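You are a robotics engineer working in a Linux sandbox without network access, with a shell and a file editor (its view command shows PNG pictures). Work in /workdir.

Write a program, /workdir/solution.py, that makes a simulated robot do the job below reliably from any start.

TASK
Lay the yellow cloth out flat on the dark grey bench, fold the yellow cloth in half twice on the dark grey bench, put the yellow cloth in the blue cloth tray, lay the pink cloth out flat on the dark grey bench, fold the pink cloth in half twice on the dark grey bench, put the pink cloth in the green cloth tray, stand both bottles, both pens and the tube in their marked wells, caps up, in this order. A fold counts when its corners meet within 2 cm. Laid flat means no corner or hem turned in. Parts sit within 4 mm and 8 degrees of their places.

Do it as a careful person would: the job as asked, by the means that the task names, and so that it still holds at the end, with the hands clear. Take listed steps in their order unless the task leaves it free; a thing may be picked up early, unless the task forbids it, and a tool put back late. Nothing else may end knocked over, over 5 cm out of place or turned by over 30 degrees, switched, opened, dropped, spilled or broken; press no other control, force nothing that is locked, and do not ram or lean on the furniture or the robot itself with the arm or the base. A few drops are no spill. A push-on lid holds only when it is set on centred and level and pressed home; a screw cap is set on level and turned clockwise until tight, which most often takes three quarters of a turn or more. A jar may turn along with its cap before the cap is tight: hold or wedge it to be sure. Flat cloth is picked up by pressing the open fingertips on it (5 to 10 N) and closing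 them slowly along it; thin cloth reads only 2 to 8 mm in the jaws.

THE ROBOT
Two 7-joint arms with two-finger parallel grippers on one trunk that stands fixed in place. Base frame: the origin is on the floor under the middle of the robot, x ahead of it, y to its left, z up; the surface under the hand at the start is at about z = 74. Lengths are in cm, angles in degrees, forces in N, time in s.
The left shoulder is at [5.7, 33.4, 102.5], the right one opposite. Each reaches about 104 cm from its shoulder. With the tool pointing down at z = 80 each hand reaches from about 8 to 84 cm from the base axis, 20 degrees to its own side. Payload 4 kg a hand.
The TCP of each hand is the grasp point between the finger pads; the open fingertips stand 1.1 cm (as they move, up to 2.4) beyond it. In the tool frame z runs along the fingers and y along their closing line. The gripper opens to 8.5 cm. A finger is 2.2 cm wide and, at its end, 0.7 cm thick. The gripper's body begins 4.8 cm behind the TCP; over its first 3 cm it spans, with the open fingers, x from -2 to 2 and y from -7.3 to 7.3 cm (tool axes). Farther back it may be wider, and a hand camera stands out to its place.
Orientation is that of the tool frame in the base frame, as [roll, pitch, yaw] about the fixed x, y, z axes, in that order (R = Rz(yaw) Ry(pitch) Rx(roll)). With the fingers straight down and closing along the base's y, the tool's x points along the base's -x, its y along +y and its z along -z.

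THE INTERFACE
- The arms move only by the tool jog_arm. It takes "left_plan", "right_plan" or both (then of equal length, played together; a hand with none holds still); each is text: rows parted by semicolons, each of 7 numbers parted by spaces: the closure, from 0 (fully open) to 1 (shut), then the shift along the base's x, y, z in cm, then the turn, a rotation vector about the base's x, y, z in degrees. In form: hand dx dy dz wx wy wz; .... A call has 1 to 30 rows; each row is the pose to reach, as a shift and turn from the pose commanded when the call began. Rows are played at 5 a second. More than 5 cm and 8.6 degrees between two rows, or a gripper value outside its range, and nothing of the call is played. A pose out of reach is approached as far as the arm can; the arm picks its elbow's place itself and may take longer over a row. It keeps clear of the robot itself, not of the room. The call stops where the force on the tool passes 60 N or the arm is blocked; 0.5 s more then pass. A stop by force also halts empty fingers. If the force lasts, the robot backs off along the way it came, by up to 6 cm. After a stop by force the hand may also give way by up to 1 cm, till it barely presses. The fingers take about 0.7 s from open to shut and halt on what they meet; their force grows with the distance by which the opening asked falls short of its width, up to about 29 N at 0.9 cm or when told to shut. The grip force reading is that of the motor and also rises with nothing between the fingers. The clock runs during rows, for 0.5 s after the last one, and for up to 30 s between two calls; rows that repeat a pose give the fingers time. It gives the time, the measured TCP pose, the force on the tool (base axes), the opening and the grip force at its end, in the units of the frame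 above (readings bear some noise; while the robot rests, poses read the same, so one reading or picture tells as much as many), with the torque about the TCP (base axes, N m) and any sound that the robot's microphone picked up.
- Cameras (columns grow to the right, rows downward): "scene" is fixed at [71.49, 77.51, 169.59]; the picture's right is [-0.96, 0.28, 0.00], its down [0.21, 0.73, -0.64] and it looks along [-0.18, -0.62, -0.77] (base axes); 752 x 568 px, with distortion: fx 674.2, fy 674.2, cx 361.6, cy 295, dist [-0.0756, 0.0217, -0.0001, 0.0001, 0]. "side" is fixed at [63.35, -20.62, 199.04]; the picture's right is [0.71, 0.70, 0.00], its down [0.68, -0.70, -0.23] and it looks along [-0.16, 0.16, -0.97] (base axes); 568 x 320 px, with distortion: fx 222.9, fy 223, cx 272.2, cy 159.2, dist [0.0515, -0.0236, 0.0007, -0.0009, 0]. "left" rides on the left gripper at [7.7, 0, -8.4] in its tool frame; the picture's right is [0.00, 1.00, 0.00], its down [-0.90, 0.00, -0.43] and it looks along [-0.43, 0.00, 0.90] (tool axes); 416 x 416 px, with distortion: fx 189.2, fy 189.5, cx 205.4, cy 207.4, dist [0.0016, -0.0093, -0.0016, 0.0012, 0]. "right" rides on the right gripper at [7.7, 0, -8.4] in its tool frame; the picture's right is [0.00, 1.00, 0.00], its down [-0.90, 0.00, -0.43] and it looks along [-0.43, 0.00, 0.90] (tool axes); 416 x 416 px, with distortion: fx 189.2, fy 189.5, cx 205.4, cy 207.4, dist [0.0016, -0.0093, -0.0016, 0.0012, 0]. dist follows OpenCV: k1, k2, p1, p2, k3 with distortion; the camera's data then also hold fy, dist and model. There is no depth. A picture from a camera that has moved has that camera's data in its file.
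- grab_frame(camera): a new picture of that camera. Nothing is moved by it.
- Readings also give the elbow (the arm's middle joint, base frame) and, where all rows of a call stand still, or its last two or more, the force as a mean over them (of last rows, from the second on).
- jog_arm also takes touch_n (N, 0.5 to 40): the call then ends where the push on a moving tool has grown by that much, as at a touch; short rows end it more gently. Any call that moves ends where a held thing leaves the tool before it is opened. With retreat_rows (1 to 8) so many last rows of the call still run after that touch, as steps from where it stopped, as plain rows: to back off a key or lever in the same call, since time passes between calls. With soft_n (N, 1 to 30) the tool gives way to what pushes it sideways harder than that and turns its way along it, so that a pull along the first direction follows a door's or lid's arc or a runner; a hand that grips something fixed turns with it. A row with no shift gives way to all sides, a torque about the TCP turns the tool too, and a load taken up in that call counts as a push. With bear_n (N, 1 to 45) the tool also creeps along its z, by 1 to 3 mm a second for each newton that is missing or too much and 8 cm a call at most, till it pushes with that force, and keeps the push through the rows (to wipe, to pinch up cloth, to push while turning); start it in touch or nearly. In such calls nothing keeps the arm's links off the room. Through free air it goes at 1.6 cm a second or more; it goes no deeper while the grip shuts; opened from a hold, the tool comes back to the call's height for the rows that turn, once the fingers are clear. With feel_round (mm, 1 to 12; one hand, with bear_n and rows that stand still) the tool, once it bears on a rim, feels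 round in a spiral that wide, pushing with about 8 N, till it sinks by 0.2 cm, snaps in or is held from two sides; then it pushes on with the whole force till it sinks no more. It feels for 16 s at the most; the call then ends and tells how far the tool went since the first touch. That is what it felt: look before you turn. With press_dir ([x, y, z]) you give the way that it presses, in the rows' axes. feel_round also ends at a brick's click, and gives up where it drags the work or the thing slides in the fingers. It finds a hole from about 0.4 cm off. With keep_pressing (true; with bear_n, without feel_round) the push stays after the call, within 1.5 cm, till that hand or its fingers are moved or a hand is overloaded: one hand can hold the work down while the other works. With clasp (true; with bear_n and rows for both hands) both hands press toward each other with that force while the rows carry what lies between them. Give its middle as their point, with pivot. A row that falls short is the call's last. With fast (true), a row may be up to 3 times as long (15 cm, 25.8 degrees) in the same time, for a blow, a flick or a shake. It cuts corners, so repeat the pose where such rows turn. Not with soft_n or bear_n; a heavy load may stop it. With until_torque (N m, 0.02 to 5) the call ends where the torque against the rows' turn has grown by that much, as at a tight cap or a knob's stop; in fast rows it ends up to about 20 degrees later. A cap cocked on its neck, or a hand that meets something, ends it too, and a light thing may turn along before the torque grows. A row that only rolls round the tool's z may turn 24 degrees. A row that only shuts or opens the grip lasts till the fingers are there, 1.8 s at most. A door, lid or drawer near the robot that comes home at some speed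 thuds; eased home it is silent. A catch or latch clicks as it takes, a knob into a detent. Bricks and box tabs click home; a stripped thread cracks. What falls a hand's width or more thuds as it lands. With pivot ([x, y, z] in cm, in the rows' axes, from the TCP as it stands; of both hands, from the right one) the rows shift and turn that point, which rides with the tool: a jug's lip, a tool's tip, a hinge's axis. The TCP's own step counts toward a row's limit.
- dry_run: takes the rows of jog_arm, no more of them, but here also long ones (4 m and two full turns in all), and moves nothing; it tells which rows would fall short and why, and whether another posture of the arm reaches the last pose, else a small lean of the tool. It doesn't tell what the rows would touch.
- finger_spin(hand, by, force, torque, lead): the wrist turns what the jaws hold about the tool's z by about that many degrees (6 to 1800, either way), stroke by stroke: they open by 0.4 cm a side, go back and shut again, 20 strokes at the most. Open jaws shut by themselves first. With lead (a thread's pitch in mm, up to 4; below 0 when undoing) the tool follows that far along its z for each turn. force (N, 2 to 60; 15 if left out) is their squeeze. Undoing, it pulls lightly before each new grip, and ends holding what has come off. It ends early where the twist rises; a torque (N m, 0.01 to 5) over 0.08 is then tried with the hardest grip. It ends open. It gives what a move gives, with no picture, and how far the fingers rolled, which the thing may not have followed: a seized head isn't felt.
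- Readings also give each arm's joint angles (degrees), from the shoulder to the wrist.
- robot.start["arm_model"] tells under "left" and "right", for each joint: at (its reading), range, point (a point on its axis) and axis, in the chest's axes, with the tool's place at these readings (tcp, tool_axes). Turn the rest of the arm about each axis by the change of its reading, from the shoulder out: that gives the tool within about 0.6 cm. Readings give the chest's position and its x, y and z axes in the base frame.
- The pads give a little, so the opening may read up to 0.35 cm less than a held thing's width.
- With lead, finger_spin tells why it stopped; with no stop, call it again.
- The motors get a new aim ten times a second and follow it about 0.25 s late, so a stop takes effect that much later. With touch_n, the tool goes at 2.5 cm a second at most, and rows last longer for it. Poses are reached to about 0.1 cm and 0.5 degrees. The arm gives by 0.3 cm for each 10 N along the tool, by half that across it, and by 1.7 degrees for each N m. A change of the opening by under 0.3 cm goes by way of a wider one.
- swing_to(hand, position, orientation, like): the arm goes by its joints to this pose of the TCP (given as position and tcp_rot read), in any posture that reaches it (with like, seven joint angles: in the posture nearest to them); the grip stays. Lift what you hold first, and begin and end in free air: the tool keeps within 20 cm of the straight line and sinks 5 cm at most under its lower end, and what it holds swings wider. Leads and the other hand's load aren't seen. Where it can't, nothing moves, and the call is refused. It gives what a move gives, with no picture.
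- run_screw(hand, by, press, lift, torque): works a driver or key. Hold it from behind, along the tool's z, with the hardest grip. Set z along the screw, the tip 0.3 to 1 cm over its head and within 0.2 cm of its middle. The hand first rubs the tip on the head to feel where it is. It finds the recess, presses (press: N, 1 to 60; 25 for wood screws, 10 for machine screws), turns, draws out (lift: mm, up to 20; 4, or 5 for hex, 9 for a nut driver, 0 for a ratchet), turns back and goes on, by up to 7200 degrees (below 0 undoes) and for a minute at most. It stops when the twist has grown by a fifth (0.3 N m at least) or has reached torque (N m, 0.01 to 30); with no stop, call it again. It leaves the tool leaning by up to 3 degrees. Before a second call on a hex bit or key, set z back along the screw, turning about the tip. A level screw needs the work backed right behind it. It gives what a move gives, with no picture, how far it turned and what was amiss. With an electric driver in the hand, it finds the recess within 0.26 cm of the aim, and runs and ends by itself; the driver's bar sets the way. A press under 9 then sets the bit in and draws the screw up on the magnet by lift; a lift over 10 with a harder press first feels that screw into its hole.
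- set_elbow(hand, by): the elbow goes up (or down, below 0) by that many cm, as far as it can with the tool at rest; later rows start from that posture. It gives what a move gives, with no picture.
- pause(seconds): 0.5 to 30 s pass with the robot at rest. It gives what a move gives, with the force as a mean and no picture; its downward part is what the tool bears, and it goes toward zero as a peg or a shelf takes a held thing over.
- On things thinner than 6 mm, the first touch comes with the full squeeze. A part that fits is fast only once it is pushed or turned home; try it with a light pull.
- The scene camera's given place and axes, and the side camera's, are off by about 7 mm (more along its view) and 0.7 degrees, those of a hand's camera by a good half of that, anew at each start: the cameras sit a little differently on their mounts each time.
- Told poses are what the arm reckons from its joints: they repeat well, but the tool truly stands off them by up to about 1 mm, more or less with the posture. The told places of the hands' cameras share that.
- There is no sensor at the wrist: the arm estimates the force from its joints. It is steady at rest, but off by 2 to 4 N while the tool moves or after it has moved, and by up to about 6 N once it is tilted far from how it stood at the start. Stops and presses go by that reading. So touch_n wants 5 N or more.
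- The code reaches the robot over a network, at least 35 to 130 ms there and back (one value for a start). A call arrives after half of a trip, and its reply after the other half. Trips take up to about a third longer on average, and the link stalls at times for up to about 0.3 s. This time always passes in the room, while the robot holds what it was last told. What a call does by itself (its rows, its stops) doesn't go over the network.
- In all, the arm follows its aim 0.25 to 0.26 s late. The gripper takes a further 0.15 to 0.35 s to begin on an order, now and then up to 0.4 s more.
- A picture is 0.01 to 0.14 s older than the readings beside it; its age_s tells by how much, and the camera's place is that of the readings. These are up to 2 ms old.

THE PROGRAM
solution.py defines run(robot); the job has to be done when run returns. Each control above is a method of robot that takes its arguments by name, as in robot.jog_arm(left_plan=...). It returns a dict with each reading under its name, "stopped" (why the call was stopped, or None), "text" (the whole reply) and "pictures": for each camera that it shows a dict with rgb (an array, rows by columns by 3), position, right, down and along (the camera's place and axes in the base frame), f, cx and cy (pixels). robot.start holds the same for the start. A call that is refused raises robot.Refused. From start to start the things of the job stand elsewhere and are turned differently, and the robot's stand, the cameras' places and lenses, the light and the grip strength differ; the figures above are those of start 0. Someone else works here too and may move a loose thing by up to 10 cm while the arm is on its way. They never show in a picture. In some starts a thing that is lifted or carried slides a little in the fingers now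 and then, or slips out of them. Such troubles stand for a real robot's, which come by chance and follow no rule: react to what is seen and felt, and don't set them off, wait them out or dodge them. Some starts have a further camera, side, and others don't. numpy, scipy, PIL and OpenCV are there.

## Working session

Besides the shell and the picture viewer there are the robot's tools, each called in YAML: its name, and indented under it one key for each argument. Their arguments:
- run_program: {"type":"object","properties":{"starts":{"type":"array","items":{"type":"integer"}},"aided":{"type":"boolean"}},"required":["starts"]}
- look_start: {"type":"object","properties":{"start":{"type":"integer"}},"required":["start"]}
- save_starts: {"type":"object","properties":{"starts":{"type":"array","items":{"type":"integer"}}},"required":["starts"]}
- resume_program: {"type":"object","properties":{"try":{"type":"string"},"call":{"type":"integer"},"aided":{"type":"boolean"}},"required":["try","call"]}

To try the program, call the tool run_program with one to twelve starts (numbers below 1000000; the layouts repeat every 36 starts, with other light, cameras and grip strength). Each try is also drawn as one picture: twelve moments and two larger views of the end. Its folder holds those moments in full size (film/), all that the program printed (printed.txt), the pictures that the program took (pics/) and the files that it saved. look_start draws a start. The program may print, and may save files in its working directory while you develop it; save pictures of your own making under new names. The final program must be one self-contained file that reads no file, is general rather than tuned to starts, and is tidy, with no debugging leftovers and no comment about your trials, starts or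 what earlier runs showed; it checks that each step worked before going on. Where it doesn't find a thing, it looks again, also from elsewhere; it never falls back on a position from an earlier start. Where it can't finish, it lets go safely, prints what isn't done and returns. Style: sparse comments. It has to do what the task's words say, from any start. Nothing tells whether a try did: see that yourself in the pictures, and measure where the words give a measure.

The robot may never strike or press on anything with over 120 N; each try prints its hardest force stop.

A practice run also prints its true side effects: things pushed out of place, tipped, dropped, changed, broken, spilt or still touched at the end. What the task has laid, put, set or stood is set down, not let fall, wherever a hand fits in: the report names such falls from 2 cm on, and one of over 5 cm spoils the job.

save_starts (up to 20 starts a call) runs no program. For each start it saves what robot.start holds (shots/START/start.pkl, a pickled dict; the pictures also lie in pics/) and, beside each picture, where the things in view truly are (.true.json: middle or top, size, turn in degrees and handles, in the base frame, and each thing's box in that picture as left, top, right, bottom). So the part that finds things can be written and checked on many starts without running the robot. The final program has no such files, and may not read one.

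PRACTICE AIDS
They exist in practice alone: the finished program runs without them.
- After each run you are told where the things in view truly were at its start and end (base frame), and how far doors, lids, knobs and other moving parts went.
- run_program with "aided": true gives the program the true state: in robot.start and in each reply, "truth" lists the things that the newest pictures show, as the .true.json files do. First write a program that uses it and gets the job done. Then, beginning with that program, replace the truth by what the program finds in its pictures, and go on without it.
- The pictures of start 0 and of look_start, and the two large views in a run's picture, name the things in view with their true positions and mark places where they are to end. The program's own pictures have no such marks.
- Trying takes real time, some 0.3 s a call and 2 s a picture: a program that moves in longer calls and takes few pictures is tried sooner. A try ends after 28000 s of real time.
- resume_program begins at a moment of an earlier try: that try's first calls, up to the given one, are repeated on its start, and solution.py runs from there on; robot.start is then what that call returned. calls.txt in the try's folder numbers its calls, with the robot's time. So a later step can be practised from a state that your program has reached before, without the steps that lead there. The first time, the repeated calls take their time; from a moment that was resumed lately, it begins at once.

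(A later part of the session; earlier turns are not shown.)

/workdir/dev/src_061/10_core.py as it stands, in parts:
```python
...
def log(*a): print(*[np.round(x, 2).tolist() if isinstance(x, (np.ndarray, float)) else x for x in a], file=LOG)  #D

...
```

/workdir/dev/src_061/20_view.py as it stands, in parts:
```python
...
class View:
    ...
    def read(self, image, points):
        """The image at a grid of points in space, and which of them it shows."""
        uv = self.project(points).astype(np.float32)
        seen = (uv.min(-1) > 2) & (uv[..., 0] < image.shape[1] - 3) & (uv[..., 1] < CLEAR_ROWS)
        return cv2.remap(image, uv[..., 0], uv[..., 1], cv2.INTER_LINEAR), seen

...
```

```bash
cd /workdir && for r in 057 058 059; do echo == $r; cat runs/${r}_*/printed.txt | cut -c1-220; done; cat dev/pk.py; ls runs/057*/pics runs/059*/pics | grep png; sed -n 226,250p runs/061_start123/log.txt | cut -c1-200
```

```text
== 057
resumed 056_start88
hem left [(array([40.8, -5.5, 76.5]), 179, array([16. , -0.3])), (array([52.4, -5.8, 76.5]), -181, array([-16. ,   0.3]))]
gathered w 2.48 2.52 z 76.7 76.7 top 1.7 q 26.1 [39.9  7.4  0.1] [39.7  7.   0.7] [ 41.1 -18.6   1.7] [ 40.6 -18.5   0.1]
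risen w 2.52 2.87 z 77.2 77.1 top 1.7 q 26.3 [39.9  7.5  0.1] [39.8  7.1  0.8] [ 41.2 -18.7   1.7] [ 40.6 -18.6   0.1]
shut w 0.41 0.32 z 77.2 77.1 top 2.3 q 24.4 [40.   6.7  0.1] [40.   6.4  0.8] [ 40.4 -17.6   1.7] [ 39.9 -17.6   0.1]
gripped w 0.41 0.32 z 77.2 77.1 top 2.3 q 24.4 [40.   6.7  0.1] [40.   6.4  0.8] [ 40.4 -17.6   1.7] [ 39.9 -17.6   0.1]
hanging w 0.36 0.32 z 91.2 91.1 top 16.4 q 4.0 [45.6 14.2  2.2] [45.3 15.7  3.2] [45.8 11.7  2.9] [45.6 13.5  2.3]
laid w 2.99 2.96 z 86.3 86.3 top 1.5 q 1.3 [45.6  1.8  0.3] [45.5  1.4  1. ] [45.3  0.5  0.1] [45.7  1.5  0.1]
== 058
resumed 056_start88
hem left [(array([40.8, -5.5, 76.5]), 179, array([16. , -0.3])), (array([52.4, -5.8, 76.5]), -181, array([-16. ,   0.3]))]
crease w 4.49 0.36 z 77.2 76.8 top 2.0 q 26.7 [41.1  7.6  0.1] [40.9  7.2  0.8] [ 42.4 -19.    1.7] [ 41.7 -18.8   0.1]
tent w 4.49 0.36 z 77.2 79.4 top 4.5 q 25.6 [41.4  7.1  0.1] [41.3  6.7  0.8] [ 42.6 -18.4   1.7] [ 41.9 -18.3   0.1]
shut w 0.41 0.36 z 77.2 79.3 top 4.4 q 24.3 [41.2  6.6  0.1] [41.3  6.4  0.8] [ 42.3 -17.6   1.8] [ 41.6 -17.6   0.1]
gripped w 0.41 0.36 z 78.7 79.3 top 4.6 q 23.8 [41.1  6.4  0.1] [41.2  6.1  0.8] [ 42.  -17.3   1.8] [ 41.2 -17.2   0.1]
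hanging w 0.41 0.36 z 91.1 91.2 top 17.0 q 4.0 [45.8 15.3  2.6] [45.6 16.1  4. ] [46.  12.2  3. ] [45.9 13.5  2.8]
laid w 2.99 2.96 z 86.3 86.3 top 1.6 q 1.6 [45.7  1.6  0.2] [45.5  0.7  1. ] [45.3  0.1  0.1] [45.9  1.1  0.1]
== 059
resumed 056_start88
hem left [(array([40.8, -5.5, 76.5]), 179, array([16. , -0.3])), (array([52.4, -5.8, 76.5]), -181, array([-16. ,   0.3]))]
first w 8.01 8.01 z 77.2 77.1 top 1.9 q 26.1 [40.   7.4  0.1] [39.9  7.   0.8] [ 41.1 -18.6   1.7] [ 40.6 -18.5   0.1]
second w 2.84 2.92 z 76.7 76.6 top 3.6 q 20.8 [39.6  4.5  0.1] [39.5  4.1  0.8] [ 41.2 -16.2   1.5] [ 40.9 -16.2   0.1]
shut w 0.53 0.41 z 77.1 77.0 top 3.8 q 20.8 [40.3  4.9  0.1] [40.3  4.6  0.8] [ 40.5 -15.8   1.6] [ 40.  -15.7   0.1]
gripped w 0.53 0.41 z 77.1 77.0 top 3.8 q 20.8 [40.3  4.9  0.1] [40.3  4.6  0.8] [ 40.5 -15.8   1.6] [ 40.  -15.7   0.1]
hanging w 0.48 0.41 z 91.2 91.2 top 17.9 q 3.9 [45.6 15.1  4.5] [45.7 15.9  5.2] [46.4 12.1  4.4] [46.1 13.7  4.2]
laid w 2.96 2.99 z 86.3 86.3 top 1.2 q 1.1 [45.6 -0.3  0.3] [45.6 -0.8  1.1] [45.7 -1.3  0.1] [46.  -0.3  0.2]
# pk.py size x0 y0 x1 y1 RUN:call ...  pictures taken at these calls
import sys,glob,os,cv2,numpy as np
S=int(sys.argv[1]); x0,y0,x1,y1=map(int,sys.argv[2:6]); ims=[]
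for a in sys.argv[6:]:
    run,n=a.split(':'); run=glob.glob('/workdir/runs/'+run)[0]
    L=open(run+'/log.txt').read().splitlines()
    grabs=[int(l.split()[0][1:]) for l in L if l.startswith('#') and ' grab ' in l]
    fs=sorted(glob.glob(run+'/pics/*.png'),key=lambda f:int(os.path.basename(f).split('_')[0])); fs=fs[len(fs)-len(grabs):]
    k=max(i for i,g in enumerate(grabs) if g<=int(n))
    im=cv2.imread(fs[k])[y0:y1,x0:x1]
    im=cv2.resize(im,(S,int(S*(y1-y0)/(x1-x0))),interpolation=cv2.INTER_CUBIC).astype(np.float32)
    im=np.clip(im+1.0*(im-cv2.GaussianBlur(im,(0,0),S/30)),0,255).astype(np.uint8)
    cv2.putText(im,a[-12:],(3,12),0,.4,(0,0,255)); ims.append(im)
cols=min(len(ims),max(1,1500//S)); ims+=[ims[0]*0]*(-len(ims)%cols)
cv2.imwrite('/workdir/v/a.png',np.vstack([np.hstack(ims[i:i+cols]) for i in range(0,len(ims),cols)]))
125_right.png
126_left.png
127_right.png
129_left.png
130_right.png
134_left.png
137_left.png
140_left.png
141_scene.png
144_scene.png
148_scene.png
126_right.png
127_left.png
128_right.png
130_left.png
131_right.png
138_left.png
142_left.png
147_left.png
148_scene.png
151_scene.png
155_scene.png
MIDDLE left -14.05 14.5 pleat 0.0
MIDDLE right -13.9 13.2 pleat 0.0
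#159 jog_ 1s t=364.7 l 45.2 -10.4 77.3 y180 l16,-0 F0,1,1 w4.46/0 r 56.9 -10.3 77.3 y-180 l-16,0 F-0,0,2 w4.54/0   
#160 jog_ 4s t=366.4 l 45.2 -10.4 76.5 y180 l16,-0 F0,1,8 w4.54/1 r 56.9 -10.4 76.6 y-180 l-16,0 F-2,1,6 w4.57/0  {'bear_n': 8, 'press_dir': [0, 0, -1]} 
#161 jog_ 10s t=369.4 l 45.3 -10.4 76.7 y180 l17,-0 F-0,1,8 w2.23/2 r 57.0 -10.3 76.8 y-180 l-16,-0 F0,-2,8 w2.30/1  {'bear_n': 8, 'press_dir': [0, 0, -1]} 
#162 jog_ 6s t=370.9 l 45.1 -10.3 77.2 y180 l16,-0 F1,1,-1 w2.41/0 r 56.8 -10.3 77.4 y-180 l-16,0 F0,1,2 w2.41/0   
#163 jog_ 4s t=373.4 l 45.1 -10.3 76.2 y180 l16,-0 F-0,1,2 w8.06/0 r 56.8 -10.3 76.2 y-180 l-16,0 F-1,1,2 w8.03/0   
#164 jog_ 5s t=375.2 l 45.2 -10.4 75.7 y180 l16,-0 F-1,0,5 w8.14/2 r 56.9 -10.3 75.8 y-180 l-16,0 F-2,0,7 w8.06/1  {'bear_n': 8, 'press_dir': [0, 0, -1]} 
#165 jog_ 24s t=381.3 l 45.3 -10.5 76.7 y180 l16,-0 F-1,2,8 w2.81/2 r 57.0 -10.2 76.8 y-180 l-16,-0 F-2,-0,8 w2.81/2  {'bear_n': 8, 'press_dir': [0, 0, -1]} 
#166 jog_ 4s t=382.5 l 45.1 -10.4 77.1 y180 l16,-0 F0,-0,-1 w3.28/0 r 56.8 -10.3 77.2 y-180 l-16,-0 F-1,0,-0 w2.77/0   stopped in row 2 (left hand): the held thing left the tool; the commanded pose is
#167 jog_ 54s t=400.0 l 45.1 -10.4 77.1 y180 l16,-0 F1,-0,-0 w0.58/6 r 56.8 -10.3 77.2 y-180 l-16,-0 F-0,-0,0 w0.40/39   
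#168 jog_ 19s t=406.0 l 45.1 -10.4 77.1 y180 l16,-0 F1,0,-0 w0.58/6   
#169 jog_ 9s t=407.6 l 45.1 -10.4 91.0 y180 l16,-0 F1,-1,0 w0.58/7 r 56.9 -10.4 91.0 y-180 l-16,0 F1,0,1 w0.40/39   
RUNWAY 4.66 [48.0, -14.27] [0.0, -1.0] 28
#170 jog_ 14s t=410.6 l 42.2 7.6 89.5 y180 l16,28 F1,-0,-0 w0.50/6 r 53.7 7.5 89.5 y-180 l-16,28 F-2,0,0 w0.40/39   
#171 grab 2s t=410.6 scene  
SPY hanging 90.5 [[55.5, 11.6, 78.0], [54.9, 10.3, 77.0], [54.3, 8.3, 76.3], [55.0, 7.3, 79.0]]
#172 jog_ 17s t=414.8 l 42.1 -15.4 76.9 y180 l16,28 F1,2,-0 w0.58/8 r 53.8 -15.5 77.0 y-181 l-16,28 F-1,1,3 w0.40/39   
#173 grab 2s t=414.8 scene  
SPY landed 78.0 [[55.4, -4.3, 74.6], [55.0, -3.8, 74.2], [54.7, -3.8, 74.1], [55.5, -6.3, 74.1]]
#174 jog_ 5s t=416.5 l 42.2 -14.9 77.5 y180 l16,28 F-2,1,-1 w1.94/0 r 53.9 -14.8 77.4 y-181 l-16,28 F-0,1,-0 w2.05/0   
#175 jog_ 2s t=417.3 l 42.1 -15.7 77.4 y180 l16,28 F0,1,-1 w1.94/0 r 53.9 -15.8 77.5 y-181 l-16,28 F-1,1,0 w2.05/0   
#176 jog_ 7s t=419.8 l 42.2 -17.2 77.1 y180 l16,27 F0,1,-1 w0.76/0 r 53.8 -17.1 77.2 y-180 l-16,28 F-1,1,2 w0.86/2   
#177 jog_ 4s t=421.2 l 42.1 -16.4 77.7 y180 l16,28 F1,1,-1 w2.95/0 r 53.8 -16.4 77.8 y-181 l-16,28 F-2,-0,2 w3.02/0   
#178 jog_ 4s t=423.7 l 42.1 -18.2 86.3 y180 l16,-0 F-0,0,0 w2.95/0 r 53.8 -18.3 86.2 y-181 l-16,0 F0,1,1 w3.02/0   
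```

```bash
cd /workdir && cat > dev/f9.py <<'E'
import sys,re,glob,ast,numpy as np
np.set_printoptions(precision=1,suppress=True,linewidth=220)
for d in sorted(glob.glob(f'runs/{sys.argv[1]}_start*')):
    L=open(d+'/log.txt').read().split('\n')
    for i,l in enumerate(L):
        if l.startswith('FOLD False'):
            n=[x for x in L[:i] if x.startswith('#')][-1].split()[0]
            prev=[x for x in L[:i] if x.startswith('SEEN')][-1]
            c0=np.array(ast.literal_eval(prev.split(' at ')[1]))
            o=np.argsort(-c0[:,1])
            cands=[(a,b) for a in o[:2] for b in o[2:] if (a-b)%2]
            top=max(cands,key=lambda p:c0[p[0],2]+c0[p[1],2]); bot=min(cands,key=lambda p:c0[p[0],2]+c0[p[1],2])
            order=[top[0],bot[0],bot[1],top[1]]
            ws=[];out='';z=None
            for x in L[i+1:]:
                if x.startswith('#') and 'jog' in x:
                    w=re.findall(r'w(\d+\.\d+)/',x); zz=re.findall(r' [lr] \S+ \S+ (\S+) y',x)
                    if 'bear_n' in x and len(w)==2 and float(w[0])<4.3 or 'bear_n' in x and 'stopped' in x: ws.append('/'.join(w)+('!' if 'stopped' in x else ''))
                    if len(zz)==2: z=np.mean([float(v) for v in zz]); lw=w
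                if x.startswith('SPY') and '[[' in x:
                    c=np.array(ast.literal_eval(x[x.index('[['):]))[order]; t=float(x.split()[2])
                    out=' apex-tcp %.1f drop %s w %s'%(t-z,z-c[:,2],lw); break
                if x.startswith('SEEN'): break
            print(d[14:],n,''.join(map(str,order)),'T+' if order[0]%2 else 'T-','hemhand','L' if c0[:,0].mean()<np.array([float(v) for v in re.findall(r'\[\(\[(\S+),',l)]+[0])[0]+5 else 'R',ws,out)
E
python3 dev/f9.py 060; python3 dev/f9.py 061; python3 dev/f9.py 053
```

```text
108 #95 0321 T- hemhand L ['2.39/2.39', '3.04/2.88']  apex-tcp 0.6 drop [12.6 12.9 13.  11.9] w ['0.49', '0.52']
108 #220 2301 T- hemhand R ['2.32/2.36', '5.36/5.47!']  apex-tcp -0.3 drop [13.6 14.9 15.  13.7] w ['0.43', '0.36']
108 #322 3012 T+ hemhand R ['2.36/2.32', '5.89/5.99!']  apex-tcp 0.2 drop [12.8 14.7 14.5 14.1] w ['0.49', '0.40']
108 #513 3012 T+ hemhand R ['2.32/2.36', '5.99/5.92!']  apex-tcp 0.7 drop [12.3 13.9 12.8 12.5] w ['0.36', '0.56']
109 #104 2103 T- hemhand L ['2.32/2.28', '2.80/2.88']  apex-tcp 0.6 drop [12.5 12.9 13.2 11.8] w ['0.52', '0.44']
109 #300 0123 T- hemhand R ['2.36/2.36', '2.84/2.88']  apex-tcp 0.5 drop [12.5 13.  13.  11.2] w ['0.44', '0.48']
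110 #124 0123 T- hemhand R ['2.36/2.36', '2.94/2.94']  apex-tcp 0.8 drop [13.  14.4 14.5 11.4] w ['0.37', '0.93']
110 #288 1032 T+ hemhand R ['2.36/2.39', '2.91/2.94']  apex-tcp 0.9 drop [12.2 13.1 12.5 10.9] w ['0.37', '0.43']
111 #154 1230 T+ hemhand R ['2.28/2.36', '6.92/7.04!']  apex-tcp 0.3 drop [11.8 14.6 14.6 12.7] w ['0.36', '0.36']
111 #328 2103 T- hemhand R ['2.31/2.36', '5.85/6.00!']  apex-tcp -0.5 drop [14.  15.  15.  13.5] w ['0.36', '0.36']
112 #210 3210 T+ hemhand R ['2.46/2.42', '3.04/3.00']  apex-tcp 0.8 drop [10.  12.9 12.6 12.5] w ['0.47', '0.43']
113 #243 1032 T+ hemhand L ['2.32/2.32', '2.76/2.92']  apex-tcp 0.6 drop [10.5 13.  13.2 12.9] w ['0.44', '0.48']
114 #182 1230 T+ hemhand R ['2.35/2.44', '3.04/2.99']  apex-tcp 0.4 drop [11.9 12.9 13.1 12.5] w ['0.40', '0.48']
114 #363 3012 T+ hemhand R ['2.35/2.31', '2.97/2.97']  apex-tcp 0.7 drop [11.9 12.7 12.5 12.2] w ['0.44', '0.64']
115 #160 3210 T+ hemhand L ['2.46/2.42', '3.08/3.00']  apex-tcp 1.5 drop [11.7 12.6 13.9 12.8] w ['0.35', '0.31']
115 #304 2103 T- hemhand L ['2.46/2.46', '3.04/3.04']  apex-tcp 0.5 drop [12.5 13.1 12.7 11.4] w ['1.25', '0.39']
115 #441 0123 T- hemhand R ['2.42/2.50', '2.96/2.96']  apex-tcp 0.7 drop [12.3 12.7 13.  12.1] w ['0.39', '0.51']
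116 #203 0321 T- hemhand R ['2.36/2.36', '2.84/2.88']  apex-tcp 0.7 drop [12.3 12.9 13.4 11.5] w ['0.52', '0.49']
116 #351 0123 T- hemhand R ['2.20/2.29', '2.84/2.92']  apex-tcp 0.8 drop [12.1 12.7 13.1 11.2] w ['0.36', '0.52']
117 #194 1230 T+ hemhand R ['2.38/2.31', '2.87/2.84']  apex-tcp 1.0 drop [10.4 12.9 13.1 12.6] w ['0.36', '0.40']
117 #398 0321 T- hemhand R ['2.28/2.28', '2.81/2.84']  apex-tcp 0.7 drop [12.2 12.9 13.1 12.4] w ['0.59', '0.53']
118 #109 0321 T- hemhand L ['2.37/2.32', '2.88/2.92']  apex-tcp 0.8 drop [12.  12.9 13.3 10.3] w ['0.44', '0.37']
118 #224 2301 T- hemhand R ['2.23/2.37', '2.83/2.88']  apex-tcp 0.6 drop [12.2 12.7 13.  11.3] w ['0.37', '0.44']
119 #169 0123 T- hemhand L ['2.37/2.37', '2.95/2.95']  apex-tcp 0.8 drop [12.8 13.4 13.1 12.7] w ['0.52', '0.43']
119 #291 0123 T- hemhand L ['2.32/2.28', '2.95/2.95']  apex-tcp 0.8 drop [12.2 13.2 13.2 12.6] w ['0.60', '0.52']
120 #154 3012 T+ hemhand L ['2.32/2.28', '6.08/6.00!', '2.93/3.00']  apex-tcp 0.6 drop [11.2 12.6 12.9 12.9] w ['0.51', '0.44']
121 #164 1230 T+ hemhand R ['2.41/2.27', '2.83/2.97']  apex-tcp 0.8 drop [10.2 13.  12.7 12.8] w ['0.56', '0.45']
121 #325 0123 T- hemhand R ['2.32/2.32', '2.91/2.91']  apex-tcp 0.6 drop [12.  12.8 13.2 12.7] w ['0.39', '0.48']
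122 #400 0321 T- hemhand R ['2.37/2.32', '2.95/2.95']  apex-tcp 0.5 drop [12.5 12.6 13.1 12.5] w ['0.41', '0.43']
123 #155 0123 T- hemhand R ['2.23/2.30', '2.81/2.81']  apex-tcp 1.0 drop [11.5 12.5 13.2 10.5] w ['0.50', '0.40']
123 #296 0123 T- hemhand R ['2.27/2.23', '2.84/2.92']  apex-tcp 0.8 drop [12.2 12.7 13.2 11. ] w ['0.40', '0.43']
123 #422 3210 T+ hemhand R ['2.30/2.23', '2.81/2.81']  apex-tcp 0.6 drop [11.9 12.9 13.5 13. ] w ['0.36', '0.43']
124 #104 1032 T+ hemhand L ['2.31/2.25', '2.88/2.85']  apex-tcp 0.5 drop [11.5 12.5 13.  13. ] w ['0.48', '0.39']
124 #263 2301 T- hemhand R ['2.19/2.25', '2.85/2.85']  apex-tcp 1.0 drop [11.9 12.4 13.4 10.9] w ['0.36', '0.39']
125 #167 1032 T+ hemhand L ['2.41/2.41', '3.02/2.95']  apex-tcp 0.5 drop [11.2 13.7 13.7 13.5] w ['1.08', '0.40']
125 #394 1230 T+ hemhand R ['2.38/2.38', '2.99/3.02']  apex-tcp -0.3 drop [ 9.1 11.2 13.2 12.8] w ['0.47', '0.47']
125 #496 2103 T- hemhand R ['2.45/2.41', '2.95/3.02'] 
126 #95 0321 T- hemhand L ['2.20/2.20', '2.79/2.79']  apex-tcp 0.8 drop [12.2 12.6 12.7 11.1] w ['0.44', '0.44']
126 #273 1032 T+ hemhand R ['2.31/2.20', '2.89/2.89']  apex-tcp 1.2 drop [ 9.4 10.7 11.9 11.8] w ['0.44', '0.44']
127 #90 1032 T+ hemhand L ['2.24/2.32', '2.89/2.93']  apex-tcp 0.8 drop [10.9 13.1 12.6 12.8] w ['0.47', '0.51']
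127 #251 3210 T+ hemhand L ['2.28/2.24', '2.96/2.93']  apex-tcp 0.5 drop [10.7 12.9 13.  12.5] w ['0.47', '0.44']
127 #469 0123 T- hemhand R ['2.32/2.28', '2.89/2.93'] 
128 #128 0123 T- hemhand R ['2.16/2.39', '6.45/6.40!', '2.81/2.81']  apex-tcp 0.7 drop [11.7 12.3 13.1 10.9] w ['0.60', '0.44']
128 #381 2301 T- hemhand R ['2.29/2.21', '6.63/6.84!', '2.83/2.83']  apex-tcp 1.0 drop [12.1 12.8 13.2 10.8] w ['0.36', '0.44']
129 #141 1032 T+ hemhand R ['2.32/2.40', '2.92/3.00']  apex-tcp 0.8 drop [12.2 13.  12.8 12. ] w ['0.44', '0.48']
129 #284 1032 T+ hemhand R ['2.36/2.40', '2.96/3.00']  apex-tcp 0.6 drop [11.7 12.9 12.9 12.8] w ['0.44', '0.48']
129 #439 0123 T- hemhand R ['2.40/2.36', '2.96/3.00']  apex-tcp 0.7 drop [12.  12.5 13.1 11. ] w ['0.88', '0.44']
130 #421 0123 T- hemhand R ['2.40/2.40', '3.00/3.00']  apex-tcp 0.9 drop [11.8 12.3 13.  10.7] w ['0.41', '0.41']
131 #82 3012 T+ hemhand R ['2.35/2.35', '3.04/2.99']  apex-tcp 0.8 drop [11.8 12.4 10.9 10.7] w ['0.35', '0.49']
131 #233 0321 T- hemhand R ['2.44/2.44', '2.99/2.99']  apex-tcp 0.6 drop [12.3 12.5 11.3 11.4] w ['0.41', '0.41']
131 #435 2301 T- hemhand R ['2.41/2.35', '3.07/3.04']  apex-tcp 0.8 drop [11.8 12.2 13.  10.9] w ['0.52', '0.43']
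0 #192 2103 T- hemhand L ['1.36/1.32']  apex-tcp -0.5 drop [13.9 14.5 14.9 14.1] w ['0.64', '0.36']
13 #102 0123 T- hemhand R ['1.27/1.32']  apex-tcp -0.6 drop [13.7 14.5 14.6 14.1] w ['0.35', '0.45']
17 #100 3012 T+ hemhand L ['0.40/0.31']  apex-tcp -0.5 drop [13.3 14.5 14.5 14.3] w ['0.31', '0.31']
17 #267 1230 T+ hemhand L ['1.27/1.21']  apex-tcp -0.4 drop [12.9 16.5 16.6 14. ] w ['0.25', '0.31']
17 #374 2103 T- hemhand L ['0.25/0.37']  apex-tcp -0.5 drop [13.8 15.8 15.5 13.2] w ['0.25', '0.31']
21 #322 2103 T- hemhand R ['0.56/0.23']  apex-tcp -0.5 drop [13.3 16.7 17.1 14.1] w ['0.40', '0.23']
24 #338 1032 T+ hemhand R ['0.35/0.32']  apex-tcp -0.3 drop [13.3 14.2 14.3 13.9] w ['0.32', '0.32']
28 #128 1032 T+ hemhand L ['1.27/1.27']  apex-tcp -0.5 drop [13.6 14.7 14.9 14.7] w ['0.71', '0.48']
28 #326 3012 T+ hemhand L ['0.28/0.52']  apex-tcp -0.4 drop [13.2 15.8 16.3 14.4] w ['0.24', '0.43']
3 #173 3012 T+ hemhand R ['0.37/0.22']  apex-tcp -0.3 drop [13.1 16.9 17.  14.2] w ['0.33', '0.22']
35 #93 0321 T- hemhand L ['1.23/1.20']  apex-tcp -0.5 drop [13.8 14.4 14.6 14. ] w ['0.60', '0.39']
35 #204 1230 T+ hemhand L ['0.51/0.36']  apex-tcp -0.5 drop [13.1 16.4 17.1 14. ] w ['0.24', '0.36']
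35 #370 2103 T- hemhand L ['1.29/1.20']  apex-tcp -0.7 drop [14.  14.5 14.7 14.2] w ['0.48', '0.39']
4 #114 1230 T+ hemhand R ['1.30/1.19']  apex-tcp -0.5 drop [13.1 14.8 14.8 14.5] w ['0.36', '0.61']
4 #261 1230 T+ hemhand R ['0.40/0.58']  apex-tcp -0.6 drop [13.7 14.7 14.6 14.5] w ['0.36', '0.50']
7 #190 0123 T- hemhand L ['1.25/1.25']  apex-tcp -0.5 drop [13.9 14.3 14.6 14.4] w ['0.49', '0.36']
7 #312 0123 T- hemhand L ['0.33/0.33']  apex-tcp -0.4 drop [13.1 14.  14.5 13.5] w ['0.33', '0.33']
```

```bash
cd /workdir && grep -n "def pinch" -A22 runs/053_start0/solution.py; grep -n "def pinch" -A22 runs/056_start88/solution.py; python3 dev/f9.py 056 | cut -c1-150; python3 dev/f9.py 054 | cut -c1-150
```

```text
906:    def pinch(self, plan, doubled=False):
907-        """Presses the open fingertips on flat cloth and draws them shut; two layers are let free before the last of it."""
908-        rig = self.rig
909-        rig.move({h: [q.shifted([0, 0, 4]), q.shifted([0, 0, 0.8])] for h, q in plan.items()})
910-        self.press(plan)
911-        if doubled:
912-            rig.play({h: [rig.pose(h).but(grip=closure(w)) for w in (*np.linspace(NARROW, 1.3, 9)[1:], 1.3)] for h in plan}, **PRESS)
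913-            rig.play({h: [rig.pose(h).shifted([0, 0, 0.4])] * 2 for h in plan})
914-            self.shut(plan, 3)
915-        else:
916-            self.shut(plan, 8, **PRESS)
917-
918-    def pluck(self, plan, heights):
919-        """Takes only the topmost folds, so that no pile is crushed; goes deeper while the fingers stay empty."""
920-        rig = self.rig
921-        for height in heights:
922-            rig.move({h: [rig.pose(h).but(grip=q.grip), q.shifted([0, 0, 6]), q.shifted([0, 0, height])] for h, q in plan.items()})
923-            self.shut(plan, 4)
924-            rig.move({h: rig.pose(h).shifted([0, 0, 3.5]) for h in plan}, step=2)
925-            plan = {h: q for h, q in plan.items() if not self.holds(h)}
926-            if not plan:
927-                return
928-        rig.play({h: [rig.pose(h).but(grip=q.grip)] * 2 for h, q in plan.items()})
948:    def pinch(self, plan, doubled=False):
949-        """Presses the open fingertips on flat cloth and draws them shut; two layers are let free before the last of it."""
950-        rig = self.rig
951-        rig.move({h: [q.shifted([0, 0, 4]), q.shifted([0, 0, 0.8])] for h, q in plan.items()})
952-        self.press(plan)
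953-        if doubled:
954-            rig.play({h: [rig.pose(h).but(grip=closure(w)) for w in (*np.linspace(DOUBLED, 1.3, 11)[1:], 1.3)] for h in plan}, **PRESS)
955-            rig.play({h: [rig.pose(h).shifted([0, 0, 0.4])] * 2 for h in plan})
956-            self.shut(plan, 3)
957-        else:
958-            self.shut(plan, 8, **PRESS)
959-
960-    def pluck(self, plan, heights):
961-        """Takes only the topmost folds, so that no pile is crushed; goes deeper while the fingers stay empty."""
962-        rig = self.rig
963-        for height in heights:
964-            rig.move({h: [rig.pose(h).but(grip=q.grip), q.shifted([0, 0, 6]), q.shifted([0, 0, height])] for h, q in plan.items()})
965-            self.shut(plan, 4)
966-            rig.move({h: rig.pose(h).shifted([0, 0, 3.5]) for h in plan}, step=2)
967-            plan = {h: q for h, q in plan.items() if not self.holds(h)}
968-            if not plan:
969-                return
970-        rig.play({h: [rig.pose(h).but(grip=q.grip)] * 2 for h, q in plan.items()})
101 #95 0321 T- hemhand R ['1.19/1.16', '0.32/0.23'] 
101 #246 3012 T+ hemhand R ['1.25/1.25']  apex-tcp -0.2 drop [12.7 14.5 14.7 13.8] w ['0.32', '0.23']
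101 #444 0321 T- hemhand R ['1.19/1.19']  apex-tcp -0.4 drop [13.1 13.9 14.6 14. ] w ['0.32', '0.29']
102 #153 0321 T- hemhand L ['1.22/1.19', '0.25/0.36'] 
102 #168 0321 T- hemhand L ['1.44/1.15']  apex-tcp -0.2 drop [14.2 16.8 16.6 12.8] w ['1.33', '0.32']
102 #302 2103 T- hemhand L ['1.33/1.30']  apex-tcp -0.2 drop [11.9 12.3 14.3 13.4] w ['0.43', '0.32']
102 #474 2301 T- hemhand L ['1.19/1.22']  apex-tcp -0.4 drop [13.3 14.4 14.5 14.2] w ['0.43', '0.32']
73 #106 1230 T+ hemhand R ['1.27/1.27', '0.25/0.25'] 
73 #213 1032 T+ hemhand R ['1.27/1.32']  apex-tcp -0.7 drop [13.6 15.2 15.1 14.5] w ['0.53', '0.60']
73 #356 0321 T- hemhand R ['1.27/1.25', '0.20/0.33'] 
73 #371 0321 T- hemhand R ['1.32/1.32', '0.33/0.25'] 
73 #534 1032 T+ hemhand R ['1.27/1.35', '0.28/0.35'] 
77 #84 0321 T- hemhand L ['1.21/1.21']  apex-tcp -0.3 drop [13.  13.5 16.3 13.9] w ['0.31', '0.37']
77 #362 3210 T+ hemhand L ['1.24/1.33']  apex-tcp -0.3 drop [13.5 14.4 14.3 13.9] w ['0.40', '0.37']
77 #489 0123 T- hemhand R ['1.33/1.27', '0.40/0.25'] 
83 #113 1032 T+ hemhand L ['1.29/1.29', '0.28/0.36'] 
83 #375 1032 T+ hemhand L ['1.29/1.29', '0.25/0.45'] 
83 #391 1032 T+ hemhand L ['1.43/1.32']  apex-tcp -0.4 drop [14.2 16.2 16.5 12.8] w ['1.20', '0.39']
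83 #539 1032 T+ hemhand L ['1.29/1.40']  apex-tcp -0.7 drop [13.8 14.9 15.  14.6] w ['0.48', '0.39']
86 #96 0123 T- hemhand R ['1.29/1.33', '0.19/0.27'] 
86 #110 0123 T- hemhand R ['1.29/1.44']  apex-tcp -0.4 drop [13.4 14.2 14.6 14.1] w ['0.42', '0.42']
86 #226 1032 T+ hemhand R ['1.29/1.37']  apex-tcp -0.6 drop [13.9 14.8 14.8 14.3] w ['0.49', '0.53']
88 #100 1032 T+ hemhand L ['1.21/1.21', '0.24/0.15'] 
88 #238 1032 T+ hemhand L ['1.24/1.24', '0.24/0.36'] 
88 #359 1032 T+ hemhand L ['1.28/1.24', '0.24/0.36'] 
88 #528 1032 T+ hemhand L ['1.28/1.24', '0.24/0.36'] 
90 #156 1032 T+ hemhand L ['1.32/1.32', '0.24/0.33'] 
90 #170 1032 T+ hemhand L ['1.47/1.32', '1.12/0.24'] 
90 #291 0321 T- hemhand L ['1.36/1.32', '0.24/0.33'] 
90 #305 0321 T- hemhand L ['1.43/1.32']  apex-tcp -0.3 drop [10.8 14.7 14.6 13.5] w ['0.35', '0.33']
90 #515 0321 T- hemhand L ['1.36/1.32', '0.24/0.33'] 
92 #109 0123 T- hemhand R ['1.27/1.37']  apex-tcp -0.1 drop [12.2 13.7 13.9 13.5] w ['0.31', '0.41']
92 #303 2301 T- hemhand R ['1.27/1.25', '0.31/0.24'] 
95 #79 3012 T+ hemhand R ['1.16/1.29']  apex-tcp -0.5 drop [13.6 15.  15.1 14.5] w ['0.36', '0.59']
95 #283 2301 T- hemhand R ['1.19/1.32']  apex-tcp -0.5 drop [12.8 13.4 14.  13.6] w ['0.36', '0.36']
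95 #534 2301 T- hemhand R ['1.25/1.29', '0.40/0.23'] 
95 #664 1230 T+ hemhand R ['1.25/1.35', '0.36/0.23'] 
97 #126 0321 T- hemhand L ['1.29/1.19']  apex-tcp -0.3 drop [13.7 14.5 14.5 12. ] w ['0.40', '0.36']
97 #233 3210 T+ hemhand L ['1.16/1.29']  apex-tcp -0.5 drop [13.7 14.7 14.7 12.7] w ['0.43', '0.36']
97 #383 2103 T- hemhand L ['1.29/1.19']  apex-tcp -0.2 drop [13.7 14.6 14.6 12. ] w ['0.43', '0.33']
97 #520 2103 T- hemhand R ['1.12/1.19', '0.36/0.26'] 
97 #534 2103 T- hemhand R ['1.29/1.19', '0.33/0.26'] 
97 #671 1230 T+ hemhand R ['1.16/1.29']  apex-tcp 0.0 drop [12.8 14.8 12.1 12.1] w ['0.33', '0.40']
98 #106 0321 T- hemhand L ['1.28/1.20', '0.24/0.29'] 
98 #314 3210 T+ hemhand L ['1.28/1.25', '0.24/0.35'] 
98 #330 3210 T+ hemhand L ['1.36/1.31']  apex-tcp -0.4 drop [12.1 14.2 14.5 13.9] w ['0.45', '0.51']
98 #580 2103 T- hemhand L ['1.28/1.25']  apex-tcp -0.2 drop [13.7 14.2 14.6 13.2] w ['0.56', '0.32']
10 #135 0321 T- hemhand L ['1.27/1.24', '0.24/0.35'] 
10 #149 0321 T- hemhand L ['1.32/1.27']  apex-tcp -0.5 drop [14.2 14.5 14.5 14.1] w ['0.57', '0.41']
10 #252 2301 T- hemhand L ['1.32/1.27', '0.27/0.32'] 
10 #267 2301 T- hemhand L ['1.32/1.27']  apex-tcp -0.2 drop [13.7 17.1 17.1 13.8] w ['0.24', '0.32']
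10 #381 3012 T+ hemhand L ['1.32/1.24']  apex-tcp -0.5 drop [13.5 14.5 14.2 14.3] w ['0.49', '0.35']
12 #166 1032 T+ hemhand L ['1.24/1.24', '0.24/0.36'] 
12 #180 1032 T+ hemhand L ['1.24/1.28', '0.24/0.41'] 
12 #307 1032 T+ hemhand L [] 
15 #124 1230 T+ hemhand R ['1.21/1.29', '0.31/0.23'] 
15 #138 1230 T+ hemhand R ['1.21/1.33']  apex-tcp -0.2 drop [11.2 14.2 14.2 13.8] w ['0.35', '0.35']
15 #305 0321 T- hemhand R ['1.25/1.29', '0.31/0.23'] 
15 #319 3322 T+ hemhand R ['1.25/1.36']  apex-tcp -0.4 drop [14.4 14.4 14.5 14.5] w ['0.31', '0.47']
15 #467 0123 T- hemhand R ['1.21/1.25', '0.31/0.23'] 
19 #121 3210 T+ hemhand L ['1.22/1.19', '0.25/0.32'] 
19 #135 3210 T+ hemhand L ['1.51/1.15', '0.32/0.25'] 
19 #149 3210 T+ hemhand L ['1.19/1.12']  apex-tcp 0.5 drop [11.7 14.5 14.5 12.6] w ['0.36', '0.40']
19 #269 3210 T+ hemhand L ['1.30/1.12']  apex-tcp -0.5 drop [13.2 14.5 14.5 14.3] w ['0.47', '0.36']
19 #402 1230 T+ hemhand L ['1.19/1.19']  apex-tcp -0.5 drop [ 9.8 14.4 14.4 14.1] w ['0.43', '0.32']
22 #102 3012 T+ hemhand L ['1.24/1.24']  apex-tcp -0.5 drop [13.4 14.5 14.5 14.5] w ['0.48', '0.40']
27 #116 0321 T- hemhand R ['1.24/1.32']  apex-tcp -0.6 drop [13.5 14.1 14.8 14.3] w ['0.32', '0.35']
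27 #420 0321 T- hemhand R ['1.24/1.27', '0.32/0.24'] 
27 #434 0321 T- hemhand R ['1.19/1.24', '0.32/0.24'] 
27 #448 0321 T- hemhand R ['1.27/1.32', '0.32/0.24'] 
27 #591 2103 T- hemhand R ['1.24/1.19', '0.32/0.24'] 
27 #605 2103 T- hemhand R ['1.19/1.43', '0.19/1.11'] 
27 #619 2103 T- hemhand R ['1.19/1.43']  apex-tcp -0.5 drop [11.6 14.4 14.4 14.1] w ['0.32', '1.00']
31 #161 0321 T- hemhand R ['1.19/1.25', '0.35/0.23'] 
31 #175 0321 T- hemhand R ['1.25/1.45']  apex-tcp -0.3 drop [11.4 16.5 16.6 13.5] w ['0.32', '0.87']
31 #324 3012 T+ hemhand R ['1.19/1.25']  apex-tcp -0.4 drop [13.6 14.7 14.8 14.2] w ['0.32', '0.64']
38 #124 3012 T+ hemhand R ['1.28/1.23', '0.29/0.24'] 
38 #138 3012 T+ hemhand R ['1.21/1.28', '0.33/0.24'] 
38 #152 3012 T+ hemhand R ['1.23/1.23']  apex-tcp 0.1 drop [13.1 16.9 16.7 12.4] w ['0.33', '0.24']
38 #319 1230 T+ hemhand R ['1.28/1.28']  apex-tcp -0.5 drop [13.3 14.4 14.6 14.4] w ['0.33', '0.48']
38 #486 0321 T- hemhand R ['1.21/1.32'] 
38 #635 1230 T+ hemhand R ['1.21/1.23', '0.33/0.24'] 
38 #649 2103 T- hemhand R [] 
45 #293 0123 T- hemhand R ['1.26/1.26']  apex-tcp -0.5 drop [13.2 14.5 14.5 13.7] w ['0.33', '0.44']
45 #535 0123 T- hemhand R ['1.33/1.29', '0.33/0.22'] 
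45 #549 0123 T- hemhand R ['1.29/1.29']  apex-tcp -0.4 drop [13.4 14.2 14.4 12.8] w ['0.37', '0.37']
53 #235 3012 T+ hemhand L ['1.24/1.16']  apex-tcp -0.6 drop [13.4 14.6 14.6 14.2] w ['0.48', '0.36']
53 #357 3012 T+ hemhand L ['1.28/1.20', '0.24/0.32'] 
53 #499 0123 T- hemhand L ['1.16/1.08', '0.24/0.32'] 
53 #519 0123 T- hemhand L ['1.16/1.16', '0.24/0.20'] 
53 #533 0123 T- hemhand L ['1.28/1.16']  apex-tcp -0.3 drop [13.8 13.6 14.2 12.7] w ['0.36', '0.36']
6 #139 0123 T- hemhand R ['1.24/1.24', '0.19/0.28'] 
6 #299 1230 T+ hemhand R ['1.15/1.21', '0.31/0.25'] 
6 #313 1230 T+ hemhand R ['1.15/1.12']  apex-tcp -0.5 drop [13.2 14.6 14.3 14. ] w ['0.31', '0.43']
6 #434 1032 T+ hemhand R ['1.21/1.21', '0.31/0.25'] 
6 #448 1032 T+ hemhand R ['1.21/1.15', '0.19/0.25'] 
6 #462 1032 T+ hemhand R ['1.21/1.15', '0.31/0.25'] 
6 #552 1032 T+ hemhand R ['1.12/1.21', '0.31/0.25'] 
6 #566 1032 T+ hemhand R ['1.15/1.21', '0.19/0.47'] 
6 #580 1032 T+ hemhand R ['1.15/1.24', '0.19/0.65'] 
8 #190 2103 T- hemhand R ['1.29/1.33']  apex-tcp -0.5 drop [13.9 14.7 14.7 14.1] w ['0.31', '0.55']
8 #323 3210 T+ hemhand R ['1.33/1.29']  apex-tcp -0.5 drop [13.5 14.8 14.8 14.2] w ['0.31', '0.59']
```

```bash
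cd /workdir && python3 - <<'E'
import cv2,numpy as np,glob
fs=['057*/pics/134_left.png','057*/pics/137_left.png','057*/pics/140_left.png','059*/pics/138_left.png','059*/pics/142_left.png','059*/pics/147_left.png']
ims=[]
for f in fs:
    im=cv2.imread(glob.glob('runs/'+f)[0])[200:400,108:308]
    im=cv2.resize(im,(480,480),interpolation=cv2.INTER_CUBIC).astype(np.float32)
    im=np.clip(im+1.0*(im-cv2.GaussianBlur(im,(0,0),16)),0,255).astype(np.uint8); ims.append(im)
cv2.imwrite('v/a.png',np.vstack([np.hstack(ims[:3]),np.hstack(ims[3:])]))
E
```

```text
(no output)
```

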